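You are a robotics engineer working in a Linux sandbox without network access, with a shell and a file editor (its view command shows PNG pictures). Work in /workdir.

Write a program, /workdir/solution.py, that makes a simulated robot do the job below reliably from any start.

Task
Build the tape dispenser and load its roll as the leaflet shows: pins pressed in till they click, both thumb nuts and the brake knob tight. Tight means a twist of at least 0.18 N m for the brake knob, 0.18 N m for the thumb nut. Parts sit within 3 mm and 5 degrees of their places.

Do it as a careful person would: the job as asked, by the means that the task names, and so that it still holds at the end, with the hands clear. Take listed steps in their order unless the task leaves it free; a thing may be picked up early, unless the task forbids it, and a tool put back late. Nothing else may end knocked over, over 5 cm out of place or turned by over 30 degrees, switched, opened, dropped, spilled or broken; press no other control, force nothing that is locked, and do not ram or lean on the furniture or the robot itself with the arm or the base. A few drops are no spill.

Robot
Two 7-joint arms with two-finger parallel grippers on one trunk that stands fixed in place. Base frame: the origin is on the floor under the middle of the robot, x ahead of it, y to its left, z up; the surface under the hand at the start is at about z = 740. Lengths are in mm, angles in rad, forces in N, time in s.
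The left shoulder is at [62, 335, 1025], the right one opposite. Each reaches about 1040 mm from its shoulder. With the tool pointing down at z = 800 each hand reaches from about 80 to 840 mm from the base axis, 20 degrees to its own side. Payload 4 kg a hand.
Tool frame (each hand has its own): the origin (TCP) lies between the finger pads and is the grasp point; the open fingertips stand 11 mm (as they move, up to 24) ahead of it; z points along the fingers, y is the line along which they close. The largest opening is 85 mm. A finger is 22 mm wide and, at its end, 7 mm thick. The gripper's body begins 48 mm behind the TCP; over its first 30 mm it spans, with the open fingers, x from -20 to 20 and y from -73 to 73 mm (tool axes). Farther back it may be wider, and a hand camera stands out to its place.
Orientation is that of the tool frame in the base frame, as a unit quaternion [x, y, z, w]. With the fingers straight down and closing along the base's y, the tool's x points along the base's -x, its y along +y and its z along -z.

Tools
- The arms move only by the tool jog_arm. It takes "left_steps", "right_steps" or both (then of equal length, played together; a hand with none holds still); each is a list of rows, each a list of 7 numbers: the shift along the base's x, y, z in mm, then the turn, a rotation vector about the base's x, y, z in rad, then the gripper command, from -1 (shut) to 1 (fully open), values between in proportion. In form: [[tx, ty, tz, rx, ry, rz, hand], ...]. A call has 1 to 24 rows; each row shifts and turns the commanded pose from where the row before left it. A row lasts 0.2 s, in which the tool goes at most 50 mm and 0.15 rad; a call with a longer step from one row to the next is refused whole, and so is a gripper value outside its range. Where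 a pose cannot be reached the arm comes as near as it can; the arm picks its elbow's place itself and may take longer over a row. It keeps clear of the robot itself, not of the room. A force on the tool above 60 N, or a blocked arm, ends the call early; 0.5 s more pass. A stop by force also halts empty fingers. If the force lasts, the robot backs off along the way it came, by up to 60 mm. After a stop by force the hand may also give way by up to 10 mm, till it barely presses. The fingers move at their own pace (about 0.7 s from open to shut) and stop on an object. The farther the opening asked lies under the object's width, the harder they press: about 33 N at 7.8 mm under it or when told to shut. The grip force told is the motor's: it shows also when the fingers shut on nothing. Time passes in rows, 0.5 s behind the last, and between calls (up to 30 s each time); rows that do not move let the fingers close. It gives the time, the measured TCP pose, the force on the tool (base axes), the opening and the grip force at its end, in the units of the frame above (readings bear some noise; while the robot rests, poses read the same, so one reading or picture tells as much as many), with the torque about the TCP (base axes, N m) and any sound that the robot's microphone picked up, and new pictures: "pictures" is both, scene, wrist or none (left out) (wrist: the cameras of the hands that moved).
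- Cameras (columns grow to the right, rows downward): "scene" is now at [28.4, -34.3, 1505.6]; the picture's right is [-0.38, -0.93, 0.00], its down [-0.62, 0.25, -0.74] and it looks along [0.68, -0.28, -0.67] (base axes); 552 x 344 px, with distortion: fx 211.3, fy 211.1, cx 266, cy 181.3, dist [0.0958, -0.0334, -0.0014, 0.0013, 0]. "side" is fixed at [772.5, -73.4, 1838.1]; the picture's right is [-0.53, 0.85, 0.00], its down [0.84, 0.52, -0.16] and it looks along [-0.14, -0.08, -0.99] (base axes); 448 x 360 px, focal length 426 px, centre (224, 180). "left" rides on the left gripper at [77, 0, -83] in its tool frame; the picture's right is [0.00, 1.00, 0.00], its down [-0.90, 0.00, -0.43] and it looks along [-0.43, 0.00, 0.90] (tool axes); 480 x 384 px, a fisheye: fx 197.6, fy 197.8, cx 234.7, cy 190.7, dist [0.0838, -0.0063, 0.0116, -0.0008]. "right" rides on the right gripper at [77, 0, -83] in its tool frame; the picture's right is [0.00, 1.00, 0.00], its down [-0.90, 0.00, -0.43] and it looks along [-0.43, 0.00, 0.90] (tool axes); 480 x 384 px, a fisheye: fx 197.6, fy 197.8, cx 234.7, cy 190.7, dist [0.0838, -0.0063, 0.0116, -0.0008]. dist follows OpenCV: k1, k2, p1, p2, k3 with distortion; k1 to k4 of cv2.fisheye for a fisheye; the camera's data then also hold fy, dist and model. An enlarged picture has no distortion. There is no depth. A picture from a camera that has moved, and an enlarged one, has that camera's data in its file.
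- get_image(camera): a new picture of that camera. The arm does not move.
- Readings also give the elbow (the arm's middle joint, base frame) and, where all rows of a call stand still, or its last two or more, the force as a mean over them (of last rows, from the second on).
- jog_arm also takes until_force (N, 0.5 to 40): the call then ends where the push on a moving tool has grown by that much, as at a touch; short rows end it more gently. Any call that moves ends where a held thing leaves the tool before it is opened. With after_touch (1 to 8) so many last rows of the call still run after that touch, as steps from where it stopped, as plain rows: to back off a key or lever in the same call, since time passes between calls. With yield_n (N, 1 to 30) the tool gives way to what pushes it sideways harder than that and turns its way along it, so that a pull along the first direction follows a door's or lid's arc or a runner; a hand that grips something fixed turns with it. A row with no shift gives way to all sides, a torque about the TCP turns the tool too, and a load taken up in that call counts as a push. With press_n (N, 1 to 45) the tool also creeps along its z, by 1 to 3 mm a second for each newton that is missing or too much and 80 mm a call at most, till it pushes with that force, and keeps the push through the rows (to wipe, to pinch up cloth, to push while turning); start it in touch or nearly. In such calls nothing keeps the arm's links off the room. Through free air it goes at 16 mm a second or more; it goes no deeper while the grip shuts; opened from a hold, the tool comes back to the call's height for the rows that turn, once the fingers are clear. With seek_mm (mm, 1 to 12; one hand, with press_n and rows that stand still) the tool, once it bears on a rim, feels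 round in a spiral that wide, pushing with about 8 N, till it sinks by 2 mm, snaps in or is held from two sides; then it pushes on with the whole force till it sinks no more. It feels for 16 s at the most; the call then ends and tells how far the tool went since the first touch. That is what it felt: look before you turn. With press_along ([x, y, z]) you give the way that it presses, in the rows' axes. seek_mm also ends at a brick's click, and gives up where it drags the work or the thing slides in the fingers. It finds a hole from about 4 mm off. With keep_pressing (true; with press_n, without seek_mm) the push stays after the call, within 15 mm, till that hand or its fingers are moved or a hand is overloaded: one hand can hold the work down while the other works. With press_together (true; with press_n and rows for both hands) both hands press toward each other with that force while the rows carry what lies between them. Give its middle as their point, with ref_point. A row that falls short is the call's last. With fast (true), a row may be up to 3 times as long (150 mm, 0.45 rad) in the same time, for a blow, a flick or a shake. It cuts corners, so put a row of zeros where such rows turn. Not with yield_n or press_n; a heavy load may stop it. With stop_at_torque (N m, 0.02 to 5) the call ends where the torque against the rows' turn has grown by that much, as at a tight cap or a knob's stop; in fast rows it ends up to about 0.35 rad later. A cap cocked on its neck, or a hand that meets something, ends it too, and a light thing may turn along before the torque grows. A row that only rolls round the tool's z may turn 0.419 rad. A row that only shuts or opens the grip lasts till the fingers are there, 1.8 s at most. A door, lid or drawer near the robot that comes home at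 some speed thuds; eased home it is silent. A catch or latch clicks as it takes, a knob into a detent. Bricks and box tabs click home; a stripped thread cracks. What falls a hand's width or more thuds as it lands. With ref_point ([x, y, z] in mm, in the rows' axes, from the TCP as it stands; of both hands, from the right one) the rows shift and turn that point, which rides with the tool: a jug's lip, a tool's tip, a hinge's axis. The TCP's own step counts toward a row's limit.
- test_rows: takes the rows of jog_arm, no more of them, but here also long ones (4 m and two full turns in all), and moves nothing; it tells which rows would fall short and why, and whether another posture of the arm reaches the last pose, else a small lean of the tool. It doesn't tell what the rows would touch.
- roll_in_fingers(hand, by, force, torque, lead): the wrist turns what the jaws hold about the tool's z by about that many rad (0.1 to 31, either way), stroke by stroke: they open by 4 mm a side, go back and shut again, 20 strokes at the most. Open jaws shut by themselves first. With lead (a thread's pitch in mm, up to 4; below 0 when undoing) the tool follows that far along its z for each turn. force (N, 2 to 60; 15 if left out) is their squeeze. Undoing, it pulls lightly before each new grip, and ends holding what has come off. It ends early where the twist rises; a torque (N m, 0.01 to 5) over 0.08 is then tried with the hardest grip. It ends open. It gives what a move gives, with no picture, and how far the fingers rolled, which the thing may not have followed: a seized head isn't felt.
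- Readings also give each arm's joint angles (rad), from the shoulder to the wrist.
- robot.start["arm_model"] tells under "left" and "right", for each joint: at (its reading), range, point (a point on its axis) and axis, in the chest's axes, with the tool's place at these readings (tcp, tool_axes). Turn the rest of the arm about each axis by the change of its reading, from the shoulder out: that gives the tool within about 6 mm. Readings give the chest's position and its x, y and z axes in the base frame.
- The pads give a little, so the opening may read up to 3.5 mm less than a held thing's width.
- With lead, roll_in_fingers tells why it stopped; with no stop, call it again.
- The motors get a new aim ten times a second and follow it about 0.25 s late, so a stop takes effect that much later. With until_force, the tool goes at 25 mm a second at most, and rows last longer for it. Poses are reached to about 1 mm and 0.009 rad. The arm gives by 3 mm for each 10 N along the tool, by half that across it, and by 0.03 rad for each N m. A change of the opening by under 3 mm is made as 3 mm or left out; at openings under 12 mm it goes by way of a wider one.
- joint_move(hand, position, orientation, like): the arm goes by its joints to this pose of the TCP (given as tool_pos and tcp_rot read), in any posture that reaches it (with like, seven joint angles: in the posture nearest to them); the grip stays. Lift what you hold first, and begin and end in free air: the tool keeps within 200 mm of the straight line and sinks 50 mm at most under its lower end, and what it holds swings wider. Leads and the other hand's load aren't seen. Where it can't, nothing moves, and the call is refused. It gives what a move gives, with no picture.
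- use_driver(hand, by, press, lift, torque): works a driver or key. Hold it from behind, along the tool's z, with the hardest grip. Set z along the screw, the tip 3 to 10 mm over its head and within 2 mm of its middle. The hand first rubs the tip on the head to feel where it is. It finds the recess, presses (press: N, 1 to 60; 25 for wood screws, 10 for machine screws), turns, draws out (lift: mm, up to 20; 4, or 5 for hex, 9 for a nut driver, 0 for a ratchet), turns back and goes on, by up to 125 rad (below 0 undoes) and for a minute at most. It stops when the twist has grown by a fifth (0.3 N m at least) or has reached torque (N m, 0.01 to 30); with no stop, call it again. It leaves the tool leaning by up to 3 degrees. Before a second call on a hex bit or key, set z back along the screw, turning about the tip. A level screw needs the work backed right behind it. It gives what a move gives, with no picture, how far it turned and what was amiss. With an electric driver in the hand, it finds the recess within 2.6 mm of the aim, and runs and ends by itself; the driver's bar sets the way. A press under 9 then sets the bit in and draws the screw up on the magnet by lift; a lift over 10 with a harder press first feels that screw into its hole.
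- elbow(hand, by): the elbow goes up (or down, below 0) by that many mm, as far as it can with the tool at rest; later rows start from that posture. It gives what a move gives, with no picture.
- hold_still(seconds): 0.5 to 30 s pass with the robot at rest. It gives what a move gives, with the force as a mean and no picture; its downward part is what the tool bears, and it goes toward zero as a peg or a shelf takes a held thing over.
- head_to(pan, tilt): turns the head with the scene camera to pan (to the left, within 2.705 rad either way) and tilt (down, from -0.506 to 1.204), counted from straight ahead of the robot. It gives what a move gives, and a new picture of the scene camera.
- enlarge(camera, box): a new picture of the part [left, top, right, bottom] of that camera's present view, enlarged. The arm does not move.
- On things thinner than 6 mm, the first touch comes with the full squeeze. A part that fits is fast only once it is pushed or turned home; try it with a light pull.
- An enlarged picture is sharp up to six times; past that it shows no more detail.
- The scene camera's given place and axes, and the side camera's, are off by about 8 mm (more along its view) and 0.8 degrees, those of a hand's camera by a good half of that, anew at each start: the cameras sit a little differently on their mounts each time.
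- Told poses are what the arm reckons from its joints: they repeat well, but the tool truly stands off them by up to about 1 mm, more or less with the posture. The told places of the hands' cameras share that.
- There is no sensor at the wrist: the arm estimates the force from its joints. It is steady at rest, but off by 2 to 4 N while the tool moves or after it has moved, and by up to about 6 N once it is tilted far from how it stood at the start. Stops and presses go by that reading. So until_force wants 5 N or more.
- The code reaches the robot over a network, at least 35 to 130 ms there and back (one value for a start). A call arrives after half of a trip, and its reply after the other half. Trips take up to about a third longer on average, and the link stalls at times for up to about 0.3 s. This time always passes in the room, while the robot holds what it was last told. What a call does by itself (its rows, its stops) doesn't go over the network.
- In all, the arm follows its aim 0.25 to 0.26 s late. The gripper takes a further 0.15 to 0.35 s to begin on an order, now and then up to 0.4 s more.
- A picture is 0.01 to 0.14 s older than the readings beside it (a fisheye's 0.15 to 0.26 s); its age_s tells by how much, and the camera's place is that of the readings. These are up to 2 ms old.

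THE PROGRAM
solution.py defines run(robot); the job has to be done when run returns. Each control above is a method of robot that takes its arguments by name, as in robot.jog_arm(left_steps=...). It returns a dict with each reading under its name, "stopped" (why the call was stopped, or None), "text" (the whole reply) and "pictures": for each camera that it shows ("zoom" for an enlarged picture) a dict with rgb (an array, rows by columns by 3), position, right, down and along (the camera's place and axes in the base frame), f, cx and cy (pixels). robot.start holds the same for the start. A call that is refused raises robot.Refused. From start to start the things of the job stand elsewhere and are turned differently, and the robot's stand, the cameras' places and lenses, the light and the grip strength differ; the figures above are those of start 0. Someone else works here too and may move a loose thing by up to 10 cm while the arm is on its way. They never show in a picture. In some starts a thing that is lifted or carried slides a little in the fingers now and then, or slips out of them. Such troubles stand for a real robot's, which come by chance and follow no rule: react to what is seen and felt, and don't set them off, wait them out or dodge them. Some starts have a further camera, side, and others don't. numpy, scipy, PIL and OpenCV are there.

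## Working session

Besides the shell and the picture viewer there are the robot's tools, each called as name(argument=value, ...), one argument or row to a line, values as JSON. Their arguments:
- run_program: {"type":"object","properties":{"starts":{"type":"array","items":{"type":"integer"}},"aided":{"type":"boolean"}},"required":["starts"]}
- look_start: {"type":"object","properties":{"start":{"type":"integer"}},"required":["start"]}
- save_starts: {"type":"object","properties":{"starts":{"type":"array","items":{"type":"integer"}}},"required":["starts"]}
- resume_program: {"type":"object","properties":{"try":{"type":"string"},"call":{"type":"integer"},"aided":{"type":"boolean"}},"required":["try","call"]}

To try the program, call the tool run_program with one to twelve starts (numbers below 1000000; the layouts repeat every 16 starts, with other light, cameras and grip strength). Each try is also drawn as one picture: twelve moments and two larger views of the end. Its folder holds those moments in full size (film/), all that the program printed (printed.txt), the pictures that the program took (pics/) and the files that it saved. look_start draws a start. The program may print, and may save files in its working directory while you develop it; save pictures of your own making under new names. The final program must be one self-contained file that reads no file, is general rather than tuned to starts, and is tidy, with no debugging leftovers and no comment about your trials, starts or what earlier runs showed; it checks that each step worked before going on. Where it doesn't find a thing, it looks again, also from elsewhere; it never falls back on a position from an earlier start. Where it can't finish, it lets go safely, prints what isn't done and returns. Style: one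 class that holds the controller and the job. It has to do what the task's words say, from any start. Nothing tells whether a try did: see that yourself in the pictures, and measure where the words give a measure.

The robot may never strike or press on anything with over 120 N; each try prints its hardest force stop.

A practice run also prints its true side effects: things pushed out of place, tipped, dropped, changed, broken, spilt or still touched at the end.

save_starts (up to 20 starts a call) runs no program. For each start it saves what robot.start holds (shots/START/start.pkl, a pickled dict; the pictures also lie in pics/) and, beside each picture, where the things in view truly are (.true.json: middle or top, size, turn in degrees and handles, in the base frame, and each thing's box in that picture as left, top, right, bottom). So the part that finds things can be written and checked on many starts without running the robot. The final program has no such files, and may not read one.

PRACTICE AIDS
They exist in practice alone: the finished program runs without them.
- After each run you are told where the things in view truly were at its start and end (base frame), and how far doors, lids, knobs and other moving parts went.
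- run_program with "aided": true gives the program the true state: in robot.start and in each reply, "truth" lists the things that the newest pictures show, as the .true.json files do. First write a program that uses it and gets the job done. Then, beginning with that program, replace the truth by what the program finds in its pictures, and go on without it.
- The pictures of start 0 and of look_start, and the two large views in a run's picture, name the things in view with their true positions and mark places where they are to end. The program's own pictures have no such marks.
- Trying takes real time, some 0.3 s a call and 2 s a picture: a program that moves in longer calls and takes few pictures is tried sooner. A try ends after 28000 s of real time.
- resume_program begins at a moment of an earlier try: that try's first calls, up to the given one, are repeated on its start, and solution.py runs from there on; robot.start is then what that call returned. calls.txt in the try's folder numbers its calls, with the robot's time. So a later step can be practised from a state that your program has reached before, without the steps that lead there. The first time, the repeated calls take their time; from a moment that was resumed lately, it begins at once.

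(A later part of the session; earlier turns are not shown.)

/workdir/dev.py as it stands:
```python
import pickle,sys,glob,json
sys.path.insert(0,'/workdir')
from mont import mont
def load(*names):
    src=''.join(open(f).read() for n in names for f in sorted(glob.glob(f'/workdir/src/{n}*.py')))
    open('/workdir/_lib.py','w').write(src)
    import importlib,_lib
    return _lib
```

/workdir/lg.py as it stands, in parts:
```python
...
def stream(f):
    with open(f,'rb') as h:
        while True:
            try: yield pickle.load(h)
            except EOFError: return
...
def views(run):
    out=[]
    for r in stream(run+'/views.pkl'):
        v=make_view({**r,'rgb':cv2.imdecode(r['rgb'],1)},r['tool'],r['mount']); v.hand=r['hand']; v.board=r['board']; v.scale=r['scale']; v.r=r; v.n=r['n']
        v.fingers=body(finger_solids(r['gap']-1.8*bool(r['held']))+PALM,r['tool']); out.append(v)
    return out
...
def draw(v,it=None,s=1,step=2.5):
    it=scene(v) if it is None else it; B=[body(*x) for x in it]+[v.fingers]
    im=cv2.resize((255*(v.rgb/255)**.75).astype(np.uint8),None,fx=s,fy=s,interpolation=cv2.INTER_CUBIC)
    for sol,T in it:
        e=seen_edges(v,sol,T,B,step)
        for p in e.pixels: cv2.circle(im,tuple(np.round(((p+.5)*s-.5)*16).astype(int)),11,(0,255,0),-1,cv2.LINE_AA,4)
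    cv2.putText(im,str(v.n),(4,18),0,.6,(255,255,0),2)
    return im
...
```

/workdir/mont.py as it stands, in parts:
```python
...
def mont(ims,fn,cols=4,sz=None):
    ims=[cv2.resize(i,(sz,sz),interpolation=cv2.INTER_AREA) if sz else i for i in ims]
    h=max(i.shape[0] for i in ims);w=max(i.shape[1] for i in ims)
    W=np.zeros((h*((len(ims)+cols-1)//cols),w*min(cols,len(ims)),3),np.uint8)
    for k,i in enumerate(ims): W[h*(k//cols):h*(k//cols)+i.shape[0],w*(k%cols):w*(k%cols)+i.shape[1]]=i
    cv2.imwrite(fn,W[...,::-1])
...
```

```bash
cd /workdir && cat src/h_act.py
```

```text
    # ---- taking and letting go ---------------------------------------------

    def check_hold(self):
        held = self.held
        if held and self.gap(held.hand) < max(held.width - 5, 0.35 * held.width):
            self.held = None
            self.lose(held.part, self.tool(held.hand)[:3, 3])
            raise Setback("it left the fingers")

    def glide(self, hand, T, way, stops, force=12):
        """Nears T along `way`, halting at the given distances from it. Each leg takes out what the
        last one missed by, less the play of the joints. False if something is in the way."""
        point = self.held.T[:3, 3] if self.held else np.zeros(3)
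        for left in stops:
            tool = self.tool(hand)
            turn = shortened(offset(tool, T)[3:], 0.004)
            miss = apply(T, point) - apply(tool, point)
            shift = (shortened(miss - (miss @ way) * way, 0.3) + (miss @ way - left) * way
                     - np.cross(turn, tool[:3, :3] @ point))
            rows = int(max(norm(shift) / 5, norm(turn) / 0.03)) + 1
            reply = self.jog(hand, [np.append(shift, turn) / rows] * rows + [STILL], until_force=force)
            self.note("   glide", left, offset(shifted(T, -left * way) @ pose(point), self.tool(hand) @ pose(point)) * (1, 1, 1, 1e3, 1e3, 1e3), self.state[f"{hand}_force"])  #dev
            self.check_hold()
            if reply["stopped"]:
                return False
        return True

    def widest_opening(self, tool, width, world):
        for extra in (20, 14):
            gap = min(width + extra, OPEN)
            if clearance(world, apply(tool, np.vstack([pad_points(gap), hull_points(gap)]))).min() > 2.5:
                return gap
        return loose_gap(width)

    def pick(self, part, move):
        hand, kind, world = move.hand, part.kind, self.world(part)
        tool = move.source @ move.grasp
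        back = standoff(kind, move.source, tool)
        self.opening[hand] = self.widest_opening(tool, move.width, world)
        view = self.view_from(hand, shifted(tool, -back * tool[:3, 2]), apply(move.source, kind.skin), 10)
        T = fit([view], kind.solids, move.source, world, (0.6, 0.6, 0.3, 0.004, 0.004, 0.01), (2, 1, 0.5))
        self.note("  hover", offset(move.source, T), edge_share([view], kind.solids, T, world))  #dev
        if edge_share([view], kind.solids, T, world) < 0.45:
            raise Setback("it has moved")
        tool = T @ move.grasp
        if not self.glide(hand, tool, tool[:3, 2], (back - 10, back - 16, 3, 0)):
            raise Setback("the fingers met something")
        miss = offset(np.eye(4), inv(tool) @ self.tool(hand)) * (1, 0, 1, 0, 1, 0)
        self.set_opening(hand, 0)
        self.note("  shut", self.gap(hand), move.width, miss)  #dev
        if not max(move.width - 4.5, 1.5) < self.gap(hand) < move.width + 2.5:
            self.set_opening(hand, loose_gap(max(self.gap(hand), move.width)))
            raise Setback("the fingers did not get it")
        self.held = Bag(hand=hand, part=part, width=move.width, source=T, grasp=move.grasp,
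                        T=inv(move.grasp @ pose(miss[:3], miss[3:])))
        if self.is_on_post(part):
            self.lift_clear()
        else:
            self.jog(hand, [(0, 0, rise, 0, 0, 0) for rise in (3, 6, 10, 16)])
            self.check_hold()

    def is_on_post(self, part):
        """Whether a part was seen upright over its goal, at whatever height."""
        goal = self.plate @ part.goal
        miss = apply(part.T, part.kind.mid) - apply(goal, part.kind.mid)
        return norm(miss[:2]) < 4 and turn_between(part.kind, part.T, goal) < 0.2

    def tool_for(self, T, lift=0.0):
        """The tool pose that has the held part `lift` mm over a pose."""
        return shifted(T, UP * lift) @ inv(self.held.T)

    def held_pose(self):
        return self.tool(self.held.hand) @ self.held.T

    def height_over(self, T):
        return self.held_pose()[2, 3] - T[2, 3]

    def measure_hold(self, also=()):
        """Finds how the part sits in the fingers, in which it may have slid or swung.
        Gives the picture, which takes in the points `also`."""
        held, world = self.held, self.world()
        self.jog(held.hand, [STILL])
        self.check_hold()
        view = self.picture(held.hand, np.vstack([apply(self.held_pose(), held.part.kind.skin), *also]), 11)
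        pads = view.tool @ pose((0, 0, fingertip(held.width) - 8))
        T, share = fit_between_pads(view, held.part.kind, view.tool @ held.T, pads, world)
        self.note("  in hand", offset(held.T, inv(view.tool) @ T) * (1, 1, 1, 57, 57, 57), share)  #dev
        if share > 0.45:
            held.T = inv(view.tool) @ T
        return view

    def choose_for_hold(self, targets, costs, rise):
        """Of some poses for the held part, the best for the way that it is held; None if none serves."""
        tools = targets @ inv(self.held.T)
        costs = costs + strain(self.arm[self.held.hand], tools, rise)
        return cheapest(tools, costs, self.held.part.kind, self.held.width, self.world())[0]

    def lower(self, T, force, beyond=3.0):
        """Lowers the held part toward a pose, and a little beyond, till it bears."""
        drop = self.height_over(T) + beyond
        fine = int(np.clip(drop, 1, 4 + beyond))
        coarse = int(abs(drop - fine) / 5) + 1
        rows = [(drop - fine) / coarse] * coarse + [1] * fine + [0]
        self.jog(self.held.hand, [(0, 0, -row, 0, 0, 0) for row in rows], until_force=force)
        self.check_hold()
        self.note("  lowered", offset(T, self.held_pose()) * (1, 1, 1, 57, 57, 57), self.state[f"{self.held.hand}_force"])  #dev

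    def lift_clear(self):
        """Draws the held part straight up, off whatever it is on or in."""
        hand, lowest = self.held.hand, apply(self.held_pose(), self.held.part.kind.skin)[:, 2].min()
        rise = max(self.kit[2, 3] + POST_HEIGHT + HOVER - lowest, 2.0)
        self.glide(hand, shifted(self.tool(hand), UP * rise), UP, [0], 30)

    def release(self):
        """Opens the fingers and draws them back."""
        held, T = self.held, self.held_pose()
        self.held, held.part.T = None, T
        self.set_opening(held.hand, loose_gap(held.width))
        self.draw_back(held.hand, standoff(held.part.kind, T, self.tool(held.hand)) + 8)

    def draw_back(self, hand, distance):
        tool = self.tool(hand)
        self.follow(hand, [pulled_in(self.arm[hand], shifted(tool, -distance * tool[:3, 2]))], shift=12.0)

    def set_down(self, target):
        """Leaves the held part on the board."""
        hand = self.held.hand
        self.travel(hand, self.tool_for(target, 2 * HOVER))
        self.measure_hold()
        self.glide(hand, self.tool_for(target), -UP, (22, 6))
        for force in (7, 10):
            self.lower(target, force, 2)
            if self.height_over(target) < 1.5:
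                break
        if self.height_over(target) > 5:
            self.feel_in()
        self.release()

    def put_aside(self):
        """Leaves the held part where it can be taken anew; failing that, where it came from."""
        held = self.held
        self.lift_clear()
        for upright in (True, False)[not held.part.kind.stands:]:
            targets, costs = self.resting_places(held.part, held.hand, upright)
            choice = self.choose_for_hold(targets, costs, 40)
            if choice is not None:
                return self.set_down(targets[choice])
        return self.set_down(held.source)

    # ---- fitting -----------------------------------------------------------

    def hover_over(self, seat):
        """Brings the held part over its place and measures both. If it has shifted in the
        fingers, the way in is chosen anew. Gives that seat and the pictures."""
        held = self.held
        kind, planned = held.part.kind, inv(held.grasp)
        for _ in range(3):
            lift = kind.entry - seat[2, 3]
            self.travel(held.hand, self.tool_for(self.plate @ seat, lift + HOVER))
            close = self.measure_hold([apply(self.plate @ seat, UP * (lift - 10))])
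            slid = offset(planned, held.T)
            if kind.screws and (norm(held.T[:2, 3]) > 1.8 or angle(held.T[:3, 2], -UP) > 0.05):
                raise Setback("it sits askew in the fingers")
            if kind.screws or (norm(slid[:3]) < 4 and norm(slid[3:]) < 0.07):
                break
            seats, costs = self.seats(held.part)
            choice = self.choose_for_hold(self.plate @ seats, costs + norm((seats - seat)[:, :3, 0]), lift + HOVER)
            if choice is None:
                raise Setback("it has shifted too far in the fingers")
            seat, planned = seats[choice], held.T
        wide = self.picture(held.hand, apply(self.plate, lattice((-60, 60), (-110, 110), (0, 70), 300)))
        others = [body(kind.solids, self.held_pose()), *self.world(SIDE_PLATE)]
        plate = fit([close, wide], SIDE_PLATE, self.plate, others, (0.7, 0.7, 0.3, 5e-4, 5e-4, 0.005),
                    (2, 1, 0.5), self.plate @ seat)
        self.note("  plate", offset(self.plate @ seat, plate @ seat) * (1, 1, 1, 57, 57, 57), edge_share([close, wide], SIDE_PLATE, plate, others))  #dev
        self.plate = plate
        return seat, [close, wide]

    def tip_offset(self, seat, views):
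        """How far the tip of the pin at a seat, if there is one, stands aside of its foot."""
        held = body(self.held.part.kind.solids, self.held_pose())
        for pin in self.parts:
            if pin.kind is PIN and pin.done and norm((pin.goal - seat)[:2, 3]) < 1:
                T = self.plate @ pin.goal
                seen = fit(views, PIN.solids, T, [held, *self.world(pin)], (0.2, 0.2, 0.2, 0.02, 0.02, 0.001),
                           (3, 2, 1, 0.5), T)
                self.note("  pin tip", apply(seen, UP * PIN.height) - apply(T, UP * PIN.height))  #dev
                return (apply(seen, UP * PIN.height) - apply(T, UP * PIN.height)) * (1, 1, 0)
        return np.zeros(3)

    def feel_in(self):
        """Feels round for the hole, bearing lightly on its rim."""
        self.jog(self.held.hand, [STILL] * 2, press_n=10, press_along=[0, 0, -1], seek_mm=3)
        self.check_hold()

    def enter(self, mouth):
        """Takes the held part through the pose at which it meets its post or its hole."""
        self.glide(self.held.hand, self.tool_for(mouth), -UP, (10, 6, 2))
        depth = POST_HEIGHT - THREAD - self.held.part.goal[2, 3] + 2 if self.held.part.kind.screws else 5
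        self.lower(mouth, 14, depth)
        if self.height_over(mouth) > -1.6:
            self.measure_hold()
        if self.height_over(mouth) > -1.6:
            self.feel_in()
        return self.height_over(mouth) <= -1.6

    def slide_home(self, T):
        """Lowers the held part along its posts till it lies on its seat."""
        for attempt in range(3):
            if attempt:
                self.feel_in()
            if self.glide(self.held.hand, self.tool_for(T), -UP, [h for h in (30, 6) if h < self.height_over(T) - 3], 15):
                self.lower(T, 10)
            self.measure_hold()
            if self.height_over(T) < 2.5:
                return True
        return False

    def push_till_click(self, hand, depth):
        """Pushes down in short steps, by `depth` at most, and once more after the click."""
        goal = self.tool(hand)[2, 3] - depth
        for _ in range(32):
            last = self.clicked
            self.jog(hand, [(0, 0, -1, 0, 0, 0)] * 2 + [STILL], until_force=30)
            self.note("   push", self.tool(hand)[2, 3] - goal, self.state[f"{hand}_force"])  #dev
            if last or self.tool(hand)[2, 3] < goal or self.state[f"{hand}_force"][2] > 50:
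                break
        for _ in range(12):
            if self.state[f"{hand}_force"][2] > 16:
                self.jog(hand, [(0, 0, 1.5, 0, 0, 0)] * 2 + [STILL])

    def push_pin(self, T):
        """Pushes the held pin into its boss. Tells whether it clicked or, having slid
        in the fingers first, at least stands in the bore."""
        for attempt in range(2):
            if attempt:
                self.feel_in()
            self.push_till_click(self.held.hand, self.height_over(T) + 3)
            self.check_hold()
            if self.clicked:
                return True
            self.measure_hold()
        return self.height_over(T) < 7

    def press_home(self, hand, T):
        """Presses a pin that has not clicked yet with the shut fingertips on its end."""
        for _ in range(2):
            if not self.clicked:
                heading = swing_and_heading(self.arm[hand], self.tool(hand))[3]
                onto = pose(apply(T, UP * (PIN.height + fingertip(0)))) @ pointing_down(heading)
                self.set_opening(hand, 0)
                self.travel(hand, shifted(onto, UP * 24))
                self.glide(hand, onto, -UP, (17, 12))
                self.push_till_click(hand, self.tool(hand)[2, 3] - onto[2, 3] + 3)
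                self.clicked |= abs(self.tool(hand)[2, 3] - onto[2, 3]) < 1.5
                self.draw_back(hand, 45)
        return self.clicked

    def screw_down(self, part, T):
        """Turns a nut or knob down its thread till it is tight. The fingers keep a little high
        on it, clear of the cheek plate's handle."""
        hand, height = self.held.hand, self.held.grasp[2, 3] + 1.5
        self.held, part.T, turned = None, T, 0.0
        for by in (6.2, 12.5, 12.5, 12.5, 12.5, 12.5, 12.5):
            reply = self.call("roll_in_fingers", hand=hand, by=by, force=25, torque=TWIST, lead=PITCH)
            self.opening[hand] = self.gap(hand)
            turned += abs(reply["fingers rolled"])
            left = max(THREAD - turned * PITCH / (2 * np.pi), 0)
            self.note("  rolled", turned, left, offset(T, self.tool(hand))[:3] - UP * height, self.gap(hand))  #dev
            heading = swing_and_heading(self.arm[hand], self.tool(hand))[3]
            grasp = pose(apply(T, UP * height)) @ pointing_down(heading)
            tight = twist_reached(reply) >= 0.75 * TWIST
            if tight and left > 1:
                self.draw_back(hand, 32)
                left = self.gap_under(part, T) or 0.0
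                tight = left < 1.5
                self.travel(hand, shifted(grasp, UP * 32))
            if tight or "hold nothing" in reply["text"]:
                break
            self.glide(hand, grasp, -UP, [left])
        self.draw_back(hand, 32)
        return tight

    def gap_under(self, part, T):
        """How far over the pose T a part is seen to sit; None if it is not there. The first
        look is from where the hand is, a second one from two other sides."""
        kind, hand, world = part.kind, self.active, self.world(part)
        for stations in ([self.tool(hand)], None):
            stations = stations or self.stations(hand, apply(T, kind.mid), 150 + 1.3 * kind.reach, part)
            views = [self.view_from(hand, station, apply(T, kind.skin), 12) for station in stations]
            seen, share = fit_on_post(views, kind, T, world)
            self.note("  sits", offset(T, seen) * (1, 1, 1, 57, 57, 57), share)  #dev
            if share > 0.55 and (seen[2, 3] - T[2, 3] < 1.5 or len(views) > 1):
                return seen[2, 3] - T[2, 3]
        return None

    def put_on(self, part, seat):
        """Fits the held part and checks that it ended at its place; tells whether it is fast, if it should be."""
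        kind, hand, self.clicked = part.kind, self.held.hand, False
        for _ in range(3):
            seat, views = self.hover_over(seat)
            T = self.plate @ seat
            mouth = shifted(T, UP * (kind.entry - seat[2, 3]) + self.tip_offset(seat, views))
            if self.enter(mouth) and (kind.screws or (self.push_pin if kind is PIN else self.slide_home)(T)):
                break
            self.lift_clear()
        else:
            raise Setback("it did not go on")
        seat = shifted(seat, UP * (part.goal[2, 3] - seat[2, 3]))
        T = self.plate @ seat
        if kind.screws:
            fast = self.screw_down(part, T)
        else:
            self.release()
            fast = kind is not PIN or self.press_home(hand, T)
        gap = self.gap_under(part, T)
        if gap is None:
            self.lose(part, T[:3, 3])
            raise Setback("it did not stay on")
        if gap > 2.8 and not kind.screws:
            part.T = shifted(T, UP * gap)
            raise Setback("it sits too high")
        part.seat = seat
        return fast and gap < 2.8

    # ---- the job -----------------------------------------------------------

    def next_move(self, part):
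        """Measures a part with the hand that is to take it, and plans its move."""
        move = self.plan(part, part.T)
        hand = move.hand if move else min(HANDS, key=lambda h: norm(self.arm[h].shoulder - part.T[:3, 3]))
        for _ in range(2):
            self.inspect(part, hand)
            move = self.plan(part, part.T)
            if move is None:
                raise Setback("no grasp is free")
            if move.hand == hand:
                break
            hand = move.hand
        self.use(move.hand)
        self.note("  move", move.hand, move.final, move.cost, np.degrees(angle(move.grasp[:3, 2], -UP)), move.grasp[:3, 3], np.degrees(angle((move.source @ move.grasp)[:3, 2], -UP)))  #dev
        return move

    def recover(self):
        """Empties the hand and takes it back from the work."""
        for _ in range(3):
            try:
                if self.held:
                    self.put_aside()
                return self.draw_back(self.active, 40)
            except Setback as why:
                print(f"While letting go: {why}.")

    def has_fallen_home(self, part):
        """Whether a part that needs no fastening has dropped into its very place."""
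        if part.kind is PIN or part.kind.screws or not self.is_on_post(part):
            return False
        gap = self.gap_under(part, self.plate @ part.goal)
        return gap is not None and gap < 2

    def install(self, part):
        for _ in range(12):
            try:
                if part.T is None:
                    self.look_for(part)
                if self.has_fallen_home(part):
                    part.seat = part.goal
                    return True
                move = self.next_move(part)
                self.pick(part, move)
                if move.final:
                    return self.put_on(part, move.seat)
                self.set_down(move.target)
            except Setback as why:
                print(f"The {part.kind.name}: {why}.")
                self.note("  !!", why, self.robot.n)  #dev
                self.recover()
                if self.held:
                    break
        return False

    def prepare(self):
        for hand in HANDS:
            self.swing_to(hand, self.rest_pose(hand))
        self.find_plate()
        views = sum((self.learn_hand(hand) for hand in HANDS), [])
        for part in self.parts:
            if part.store is not None:
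                part.T = self.kit @ part.store
        self.survey(views)

    def build(self):
        try:
            self.prepare()
            for part in [p for p in self.parts if not p.done]:
                self.snapshot(part)  #dev
                part.done = self.install(part)
                if not part.done:
                    break
            self.travel(self.active, self.rest_pose(self.active))
        except Setback as why:
            print(f"Stopped: {why}.")
        missing = [p.kind.name for p in self.parts if not p.done]
        print("Not done: " + ", ".join(missing) + "." if missing else "The dispenser is built and loaded.")
```

```bash
cd /workdir && ls runs | tail -20; ls runs/015* | head -40; cat rep.py t_show.py t_ins.py | head -120
```

```text
010_start3
011_start3
012_start3
013_start3
014_start0
014_start1
014_start11
014_start12
014_start13
014_start4
014_start6
014_start7
015_start18
015_start21
015_start24
015_start25
015_start26
015_start28
015_start30
015_start31
runs/015_start18:
calls.txt
film
film.png
log.pkl
notes.txt
pics
printed.txt
snap0.pkl
snap1.pkl
snap10.pkl
snap11.pkl
snap12.pkl
snap13.pkl
snap2.pkl
snap3.pkl
snap4.pkl
snap5.pkl
snap6.pkl
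snap7.pkl
snap8.pkl
snap9.pkl
solution.py
views.pkl

runs/015_start21:
calls.txt
film
film.png
log.pkl
notes.txt
pics
printed.txt
snap0.pkl
snap1.pkl
snap10.pkl
snap11.pkl
snap12.pkl
snap13.pkl
snap2.pkl
import sys,glob,re
# rep.py RUN : one line per step with the unusual things
for d in sorted(glob.glob(f'runs/{sys.argv[1]}_start*'),key=lambda d:int(d.split('start')[1])):
    L=open(d+'/notes.txt').read().split('\n'); print('#####',d,open(d+'/printed.txt').read().strip().split('\n')[-1][:150], [l for l in L if l.startswith('==')][-1:] )
    step=''
    for l in L:
        nums=[float(x) for x in re.findall(r'-?\d+\.?\d*(?:e-?\d+)?',l)]
        show=False
        if l.startswith('=='): step=' '.join(l.split()[2:5]); continue
        t=l.strip()
        if t.startswith('!') or 'Traceback' in t or 'Error' in t or t.startswith('File'): show=True
        elif t.startswith('['): show=not('heard: snap' in t and 'stopped' not in t) and not ('roll_in_fingers' in t and ('stopped' not in t or 'rose to the torque' in t) and 'heard' not in t) and 'changed by as much' not in t
        elif t.startswith('in hand'): show=max(map(abs,nums[:3]))>2 or max(map(abs,nums[3:6]))>2.5 or nums[6]<0.62
        elif t.startswith('hover'): show=nums[-1]<0.62
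        elif t.startswith('stored'): show=nums[-1]<0.6
        elif t.startswith('inspected'): show=len(nums)<5 or nums[3]<0.58 or max(map(abs,nums[:3]))>20
        elif t.startswith('plate'): show=nums[-1]<0.55 or max(map(abs,nums[:3]))>1.6
        elif t.startswith('pin tip'): show=max(map(abs,nums))>1.6
        elif t.startswith('sits'): show=nums[-1]<0.68 or nums[2]>1.2
        elif t.startswith('move'): show='False' in t
        if show: print('  ',step,'|',t[:230])
from lg import *
out=[]
for a in sys.argv[2:]:
    s,ns=a.split(':'); V=views(f'runs/{sys.argv[1]}_start{s}'); 
    for n in map(int,ns.split(',')):
        v=min(V,key=lambda v:abs(v.n-n)); out.append(draw(v,step=3.5))
mont(out,'pics/a.png',4)
from lg import *
import time
def world(v,skip=None):
    r=v.r
    W=[body(s,r['kit']) for s in (TABLE,BOARD,NEST,*HOLDERS)]+[body(LEAFLET,r['kit']@LEAFLET_POSE),body(SIDE_PLATE,r['plate'])]
    return W+[body(KINDS[n].solids,T) for i,(n,T) in enumerate(r['parts']) if T is not None and i!=skip and not(r['held'] and r['held'][0]==i)]
if __name__=='__main__':
    V=[v for v in views('runs/014_start4') if 120<=v.n<=126]
    print([v.n for v in V]); V=V[-2:]
    k=GUIDE_ROLLER; T0=V[0].r['parts'][2][1]; W=world(V[0],2)
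    foot=np.append(apply(T0,k.mid)[:2],V[0].r['kit'][2,3])
    T,s=search(V,k,foot,W,12.); print(offset(T0,T),s)
    F=fit(V,k.solids,levelled(k,T0,foot[2]),W,(5,5,.5,.001,.001,.15),(4,2.5,1.5,1,.6)); print(offset(T0,F),rating(V,k,F,W),edge_share(V,k.solids,F,W))
    mont([draw(v,[(k.solids,x)]) for x in (T,F) for v in V]+[np.dstack([likeness(v,'white')*255]*3).astype(np.uint8) for v in V],'pics/a.png',3)
```

```bash
cd /workdir && cat lg.py; sed -n 1,140p runs/015_start21/notes.txt | cut -c1-220
```

```text
from dev import *
load('a','b','c','d','e')
from _lib import *
np.set_printoptions(precision=2,suppress=True,linewidth=200)
KINDS={k.name:k for k,_,_ in STEPS}
def stream(f):
    with open(f,'rb') as h:
        while True:
            try: yield pickle.load(h)
            except EOFError: return
def rundir(s): return sorted(glob.glob(f'runs/*{s}'))[-1] if not str(s).isdigit() else sorted(glob.glob(f'runs/*_start{s}'))[-1]
def toolof(r,h): return pose(r[h+'_tool_pos'],Rotation.from_quat(r[h+'_tcp_rot']).as_rotvec())
def views(run):
    out=[]
    for r in stream(run+'/views.pkl'):
        v=make_view({**r,'rgb':cv2.imdecode(r['rgb'],1)},r['tool'],r['mount']); v.hand=r['hand']; v.board=r['board']; v.scale=r['scale']; v.r=r; v.n=r['n']
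        v.fingers=body(finger_solids(r['gap']-1.8*bool(r['held']))+PALM,r['tool']); out.append(v)
    return out
def scene(v):
    r=v.r; it=[(NEST,r['kit']),(SIDE_PLATE,r['plate'])]+[(h,r['kit']) for h in HOLDERS]
    for i,(n,T) in enumerate(r['parts']):
        if r['held'] and r['held'][0]==i: T=v.tool@r['held'][1]
        if T is not None: it.append((KINDS[n].solids,T))
    return it
def draw(v,it=None,s=1,step=2.5):
    it=scene(v) if it is None else it; B=[body(*x) for x in it]+[v.fingers]
    im=cv2.resize((255*(v.rgb/255)**.75).astype(np.uint8),None,fx=s,fy=s,interpolation=cv2.INTER_CUBIC)
    for sol,T in it:
        e=seen_edges(v,sol,T,B,step)
        for p in e.pixels: cv2.circle(im,tuple(np.round(((p+.5)*s-.5)*16).astype(int)),11,(0,255,0),-1,cv2.LINE_AA,4)
    cv2.putText(im,str(v.n),(4,18),0,.6,(255,255,0),2)
    return im
if __name__=='__main__':
    V=views(rundir(sys.argv[1])); a,b=map(int,sys.argv[2:4]); V=[v for v in V if a<=v.n<=b]
    mont([draw(v) for v in V],'pics/a.png',4)
== step 0 axle pin call 52 t=78.8 cpu=74 mem=283
stored axle pin [ 0.18  0.45  0.04  0.01 -0.    0.  ] 0.8
  move left True 0.04 0.0 [ 0.    0.   67.97] 0.31
  hover [-0.27 -0.13  0.02 -0.    0.   -0.  ] 0.9
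   glide 30.36 [ 0.11 -0.45 -0.54  1.54 -1.34  1.21] [-0.6, -0.1, -0.7]
   glide 24.36 [-0.3  -0.76  0.16  1.54 -1.34  1.21] [-0.3, -0.1, -0.1]
   glide 3 [ 0.17 -0.21 -0.27  1.54 -1.34  1.21] [-1.3, -1.0, -0.5]
   glide 0 [-0.03 -0.12  0.83  1.54 -1.34  1.21] [-1.0, -1.0, -1.5]
  shut 7.7 8 [ 0.    0.   -0.83  0.    0.   -0.  ]
  ! FIXTURE DROP 26 27 [-37.01  30.38  25.97]
  in hand [-5.25 -0.28 13.95  0.16 -6.12  0.01] 0.92
  in hand [ 1.33  0.05  0.04 -0.12  1.06 -0.01] 0.91
  plate [ 0.19 -0.09 -0.21 -0.02 -0.01 -0.06] 0.81
   glide 10 [ 0.25 -0.08  0.01 -0.64 -3.63  1.67] [-0.5, -0.9, -0.9]
   glide 6 [ 0.45 -0.08 -0.69 -0.64 -3.63  1.67] [-1.1, -0.7, 0.0]
   glide 2 [ 0.35 -0.08  0.31 -0.64 -3.63  1.67] [-1.0, -0.7, -0.8]
  lowered [ 1.29 -0.77  1.83 -0.24 -0.51  0.09] [-1.8, -0.1, 8.0]
  in hand [-0.71 -0.13 -0.01  0.11 -0.54  0.01] 0.91
  [85] jog_arm t=168.7 the left tool went since the first touch: [1.1, -1.3, -3.2]
   glide 0 [-2.25  0.85 -4.8   0.34 10.36  8.  ] [-2.1, -1.5, -3.0]
  in hand [ 0.02 -0.3  -3.24  0.25 -0.12  0.02] 0.92
  in hand [ 0.09 -0.05  0.15  0.06  0.13  0.01] 0.91
  plate [ 0.04  0.4  -0.05 -0.    0.   -0.06] 0.82
   glide 10 [ 0.03  0.09 -0.18 -0.72 -2.4   4.72] [0.0, -0.7, -1.5]
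   glide 6 [ 0.43 -0.31  0.22 -0.72 -2.4   4.72] [-0.6, -1.0, -1.6]
   glide 2 [ 0.35 -0.31  0.02 -0.41 -2.73 -4.03] [0.2, -0.9, -1.4]
  lowered [ 1.42 -1.55  1.75 -0.33 -0.43 -0.23] [-1.2, -0.1, 6.8]
  in hand [-0.11 -0.2   0.2   0.16 -0.02  0.01] 0.87
  [100] jog_arm t=205.2 the left tool went since the first touch: [1.1, -1.1, -3.0]
   glide 0 [-2.47  0.11 -5.22  2.64  9.63 -0.16] [-1.1, -0.6, -2.8]
  in hand [-0.15  0.17 -2.3  -0.14  0.09 -0.01] 0.95
  in hand [-0.04  0.04  0.11 -0.06  0.08 -0.01] 0.94
  plate [ 0.17 -0.47 -0.01 -0.01 -0.   -0.01] 0.81
   glide 10 [ 0.32  0.19 -0.24  1.13  0.92  2.93] [-1.8, 0.2, -2.3]
   glide 6 [-0.59  0.18  0.06  3.58  2.33  2.99] [-1.6, 0.0, -1.4]
   glide 2 [ 0.17 -0.17 -0.04  1.65  2.85  2.9 ] [-1.3, -0.2, -1.6]
  lowered [ 0.51 -0.12 -3.04  0.2   0.13  0.17] [-2.5, -0.1, 2.7]
   push 8.96 [-1.5, 0.4, 3.2]
   push 8.46 [-2.0, -0.3, 5.5]
   push 7.86 [-1.9, 0.4, 6.9]
   push 5.66 [-0.7, -0.2, 6.2]
  [117] jog_arm t=227.8 heard: snap
   push 3.56 [-0.7, 0.2, 6.5]
   push 3.46 [-2.2, 0.6, 9.3]
  sits [ 0.29  0.13 -0.6  -0.02  0.1  -0.  ] 0.79
== step 1 axle pin call 122 t=233.2 cpu=91 mem=283
stored axle pin [-0.1   0.5   0.04  0.01 -0.    0.  ] 0.8
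  move left True 0.04 0.0 [ 0.    0.   67.97] 0.39
  hover [-0.06 -0.05  0.   -0.    0.   -0.  ] 0.89
   glide 30.36 [-0.46  0.03 -0.31  4.59 -0.02  3.18] [-0.4, -1.5, -0.2]
   glide 24.36 [ 0.43 -0.29  0.29  4.59 -0.02  3.18] [-0.6, -1.1, -0.3]
   glide 3 [-0.29 -0.46 -0.15  4.59 -0.02  3.18] [-1.2, -0.8, -1.8]
   glide 0 [-0.29 -0.57 -0.15  4.59 -0.02  3.18] [-1.1, -0.4, -1.3]
  shut 7.7 8 [-0.13  0.    0.15  0.   -0.   -0.  ]
  ! FIXTURE DROP 22 28 [-37.3   77.4   70.94]
  !! it left the fingers 141
  sits [-0.32 -0.11  6.22  0.57 -0.23  0.  ] 0.9
  sits [ 0.12 -0.32  6.88  0.51 -0.27  0.  ] 0.89
inspected axle pin [ 8.46 -6.2   0.59] 0.56 9.01
  move left True 0.05 0.0 [ 0.    0.   67.97] 9.01
  hover [-0.11  0.19  0.01  0.   -0.    0.  ] 0.72
   glide 30.36 [ 0.69 -0.03  0.1  -3.45  1.23  1.71] [-0.2, 0.2, -1.3]
   glide 24.36 [-0.03  0.24 -0.68 -3.45  1.23  1.71] [0.0, -0.3, -0.8]
   glide 3 [ 0.48  0.04  0.22 -3.45  1.23  1.71] [-0.5, -0.6, -0.7]
   glide 0 [ 0.47  0.48 -0.11 -3.45  1.23  1.71] [-0.3, -0.9, -0.7]
  shut 7.7 8 [ 0.14 -0.    0.14 -0.    0.   -0.  ]
  in hand [-0.13  0.29 -0.02 -0.22 -0.15 -0.  ] 0.7
  plate [-0.95 -0.51 -0.52 -0.    0.01 -0.13] 0.32
   glide 10 [ 0.15 -0.23 -0.79 -4.07  1.53 -4.75] [-0.6, -1.1, -1.5]
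   glide 6 [0.26 0.03 2.41 4.15 1.35 3.51] [-1.1, -0.2, 2.8]
   glide 2 [ 2.06 -0.91  6.41  5.03 -3.04  3.51] [-1.9, 0.8, 10.8]
  lowered [ 9.76 -5.32  4.52 -0.48 -1.26  0.31] [3.7, -2.4, 21.0]
  in hand [-5.79  0.02  1.56  0.01 -6.49  0.  ] 0.61
  [176] jog_arm t=323.6 the left tool went since the first touch: [-3.6, -5.7, -8.3] | stopped in row 2 (left hand): it sank and bears again, or is held from two sides; the commanded pose is now the measured one
   push 7.62 [-2.6, 0.0, 2.5]
   push 7.02 [-2.6, 0.0, 4.9]
   push 6.62 [-2.2, -0.9, 6.5]
   push 6.22 [-0.8, -1.5, 8.4]
   push 5.42 [-0.7, -1.6, 9.1]
   push 4.42 [0.9, -2.9, 10.7]
   push 3.12 [1.3, -3.1, 11.5]
   push 2.32 [1.9, -3.8, 11.5]
   push -4.88 [-0.1, -2.0, 6.4]
  in hand [-6.18 -0.31  3.24  0.05 -6.81  0.  ] 0.6
  [188] jog_arm t=340.3 the left tool went since the first touch: [1.1, -1.3, -6.7] | stopped in row 2 (left hand): it sank and bears again, or is held from two sides; the commanded pose is now the measured one
   push -14.98 [-1.9, -0.5, 1.9]
  in hand [-6.65  0.08 -2.14  0.09 -6.76  0.03] 0.76
   glide 17 [ 0.24  0.02 -0.19  3.87 -1.03 -0.  ] [-1.5, -0.6, -0.8]
   glide 12 [-0.16  0.32 -0.69  3.87 -1.03 -0.  ] [-1.1, -0.7, -1.1]
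   push 12.61 [-1.1, -0.7, -0.8]
   push 10.81 [-0.6, -1.1, -0.6]
   push 8.81 [0.4, -1.5, -0.9]
   push 6.61 [0.0, -0.8, -0.3]
   push 4.91 [-0.7, -0.6, -0.3]
   push 3.11 [-0.6, -1.0, -0.2]
   push 0.71 [-0.8, -0.7, 0.1]
   push -1.09 [-0.8, -0.5, -0.1]
   glide 17 [ 0.24  0.52  0.01 -3.35  2.96  0.  ] [-2.7, -1.0, -0.7]
   glide 12 [-0.06 -0.38 -0.09 -1.42  2.45  0.  ] [-2.1, -0.5, -1.3]
   push 13.21 [-2.2, -0.5, -1.3]
   push 11.01 [-2.0, -0.8, -1.0]
   push 9.11 [-2.0, -0.9, -0.7]
   push 6.81 [-1.9, -0.6, -0.2]
   push 4.61 [-1.6, -0.9, -0.8]
   push 3.61 [-1.6, -0.5, -0.8]
   push 1.31 [-0.9, -0.4, -0.2]
   push -0.99 [-1.1, -1.0, -0.8]
  sits [ 0.07 -0.07 -0.62  0.03  0.01 -0.  ] 0.32
  sits [ 0.09 -0.03 -0.7   0.06  0.01 -0.  ] 0.26
  !! it did not stay on 227
  sits [ 0.13  0.24  0.03  0.05 -0.03  0.  ] 0.16
  sits [ 0.2  -0.11 -1.34 -0.    0.08 -0.  ] 0.24
inspected axle pin [ 0.88  2.79 -0.57] 0.54 81.36
  move left True 2.31 30.0 [12.7  0.  63.5] 51.36
  hover [-0.15 -0.37 -0.01 -0.    0.   -0.01] 0.68
   glide 29.36 [ 0.09 -0.53  0.18  1.84 -2.32 -0.63] [-2.6, -0.1, -2.5]
   glide 23.36 [ 0.16 -0.85 -0.37  0.99 -2.16  1.14] [-2.3, -0.5, -3.5]
   glide 3 [-1.76  1.28  2.25  3.67 -2.69  4.61] [-6.8, 1.3, 2.0]
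   glide 0 [-0.32  1.27  3.12 -0.16 -8.33  5.68] [-9.2, 3.5, 8.2]
  shut 7.7 8 [ 1.95 -0.   -2.56  0.    0.01 -0.  ]
  in hand [ 5.66 -0.52  1.63  0.2   6.89 -0.05] 0.71
  in hand [-0.02 -0.08 -0.22  0.03  0.03 -0.01] 0.82
  plate [ 1.07  0.36  0.15 -0.    0.   -0.54] 0.44
   glide 10 [-0.16 -0.38  0.19 -6.64  2.2   6.31] [0.3, -0.7, -0.7]
   glide 6 [-0.36 -0.68 -0.04  2.31  2.13  6.29] [-0.7, -0.8, 0.7]
   glide 2 [-0.08  0.1  -0.67  0.49  0.32 -1.74] [-0.8, -1.7, 0.2]
  lowered [-0.07  0.11  1.35  0.38  0.02 -0.1 ] [-2.4, -0.7, 9.7]
  in hand [ 5.78 -0.   -5.1  -0.01  6.91  0.01] 0.84
  [272] jog_arm t=503.3 the left tool went since the first touch: [-0.5, 2.3, -2.5]
   glide 0 [ 0.83  0.   -3.76  3.09 -0.49 -7.62] [0.8, -1.2, -3.3]
  in hand [-0.11 -0.06 -0.3   0.06 -0.03 -0.06] 0.84
  in hand [ 5.94  0.47 -2.65 -0.18  7.71  0.11] 0.84
  in hand [ 0.11  0.12 -0.04 -0.07  0.08  0.08] 0.85
  plate [ 1.09  0.63 -0.16  0.01  0.    0.41] 0.42
   glide 10 [ 0.23 -0.5   0.17  2.83 -0.66 -3.45] [-1.2, 0.9, -2.3]
   glide 6 [-0.37 -0.2  -0.33  2.83 -0.66 -3.45] [0.0, 0.1, -1.2]
   glide 2 [-0.14 -0.22  3.77  4.87 -4.75 -0.85] [-1.4, 0.8, 3.6]
  [287] jog_arm t=527.3 stopped in row 9 (left hand): the force on the tool changed by as much as was asked; the commanded pose now lies on the row's line, as far along as the tool got
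  lowered [-0.28 -0.79  5.08  0.38 -0.24 -0.  ] [-1.1, -0.2, -1.7]
  in hand [ 0.37  0.1  -1.11 -0.06  0.43  0.06] 0.83
```

View /workdir/runs/015_start21/film.png

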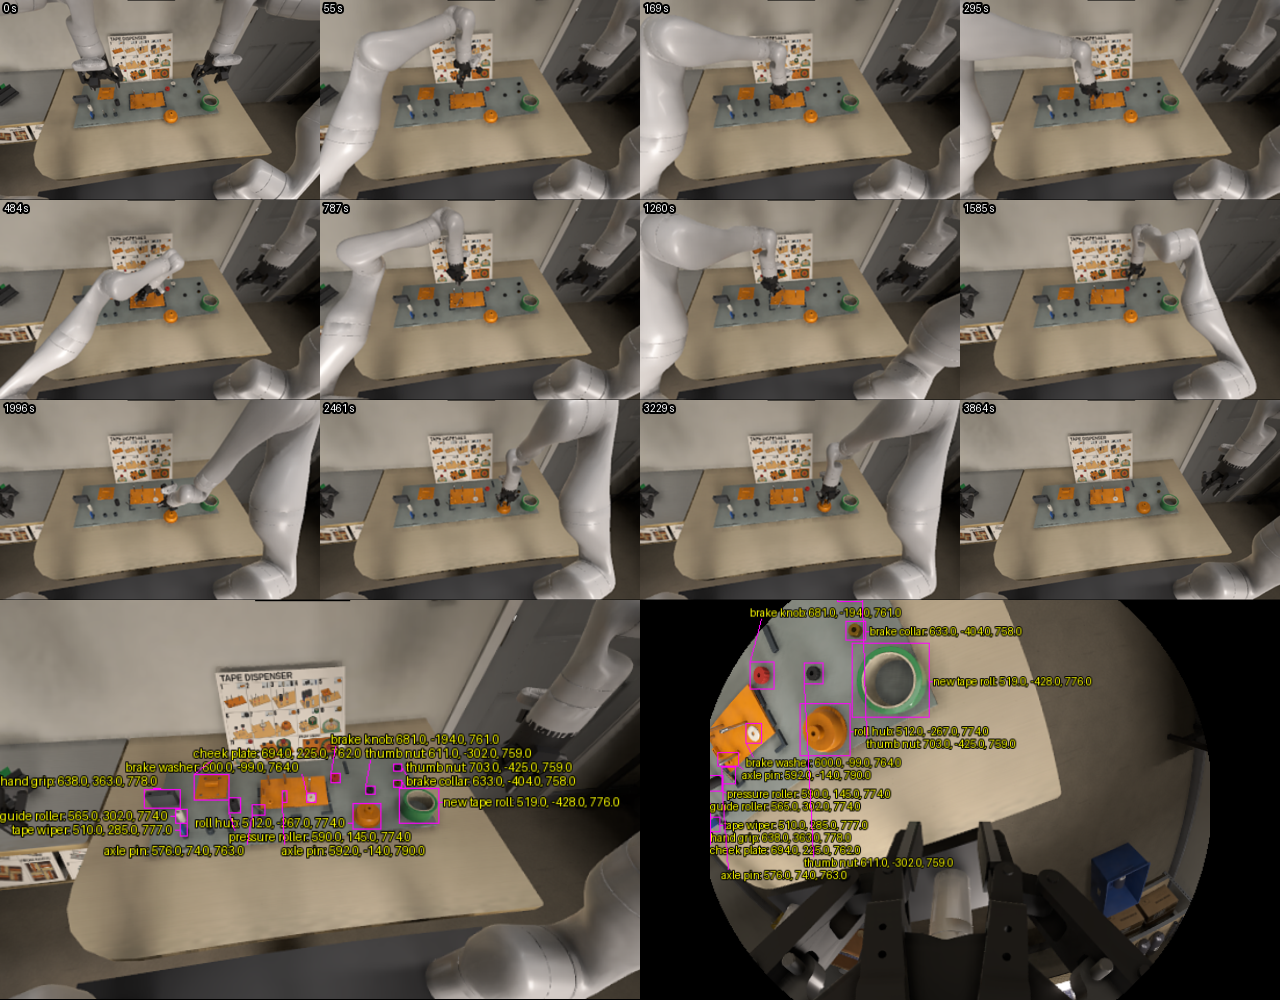

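```bash
cd /workdir && export OMP_NUM_THREADS=1 && python - <<'E'
from lg import *
V=views('runs/015_start21'); print([v.n for v in V if 120<v.n<185])
mont([draw(v,step=3.5) for v in V if 135<v.n<178],'pics/a.png',4)
L=list(stream('runs/015_start21/log.pkl'))
for i,(n,k,r) in enumerate(L[138:166],138):
    if n!='enlarge': print(i,n,r.get('time'),r.get('left_tool_pos'),r.get('left_force'),r.get('left_finger_gap'),len(k.get('left_steps',[])))
E
```

```text
[122, 125, 128, 131, 144, 147, 150, 153, 156, 159, 168, 169, 175]
138 jog_arm 258.1 [562.1, 32.1, 890.6] [-1.5, -1.1, -2.6] 7.7 11
139 jog_arm 259.2 [562.1, 32.1, 890.7] [-1.6, -1.1, -2.4] 21.6 1
140 jog_arm 260.3 [562.0, 32.1, 890.7] [-1.6, -1.1, -2.3] 21.6 3
141 jog_arm 261.5 [562.0, 32.1, 890.7] [-1.5, -1.0, -2.2] 0.0 1
142 jog_arm 263.0 [562.0, 32.1, 931.2] [-0.8, -1.4, -2.0] 0.0 5
143 jog_arm 263.8 [562.1, 32.1, 931.5] [-0.8, -1.3, -2.2] 0.0 1
145 jog_arm 265.5 [561.3, 34.2, 881.1] [0.1, -1.6, -2.3] 0.0 3
146 jog_arm 266.2 [561.2, 34.2, 881.2] [0.1, -1.5, -2.3] 0.0 1
148 jog_arm 268.6 [484.0, 79.1, 853.4] [-0.3, -0.4, -3.7] 0.0 6
149 jog_arm 269.3 [484.2, 79.0, 853.2] [-0.1, -0.5, -3.7] 0.0 1
151 jog_arm 271.2 [483.2, 80.1, 859.3] [-0.1, 0.0, -4.7] 0.0 2
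152 jog_arm 272.0 [483.2, 80.0, 859.4] [0.1, 0.0, -4.8] 0.0 1
154 jog_arm 274.3 [561.3, 33.4, 889.2] [-0.4, -0.8, -2.2] 0.0 6
155 jog_arm 275.0 [561.1, 33.8, 888.7] [-0.5, -0.8, -2.4] 0.0 1
157 jog_arm 294.9 [556.7, 35.5, 868.5] [-0.2, 0.1, -2.2] 27.9 3
158 jog_arm 295.6 [556.6, 35.2, 868.4] [-0.3, 0.1, -2.3] 27.9 1
160 jog_arm 297.2 [558.5, 34.6, 858.3] [-0.2, 0.2, -1.3] 27.9 4
161 jog_arm 298.3 [558.6, 34.4, 851.6] [0.0, -0.3, -0.8] 27.9 3
162 jog_arm 300.1 [562.0, 32.5, 831.4] [-0.5, -0.6, -0.7] 27.9 6
163 jog_arm 301.0 [562.4, 32.7, 828.1] [-0.3, -0.9, -0.7] 27.9 2
164 jog_arm 302.3 [562.5, 32.8, 828.2] [-0.1, -0.6, -0.6] 7.7 1
165 jog_arm 303.7 [562.4, 32.7, 863.8] [-1.5, -0.3, -4.2] 7.7 4
```

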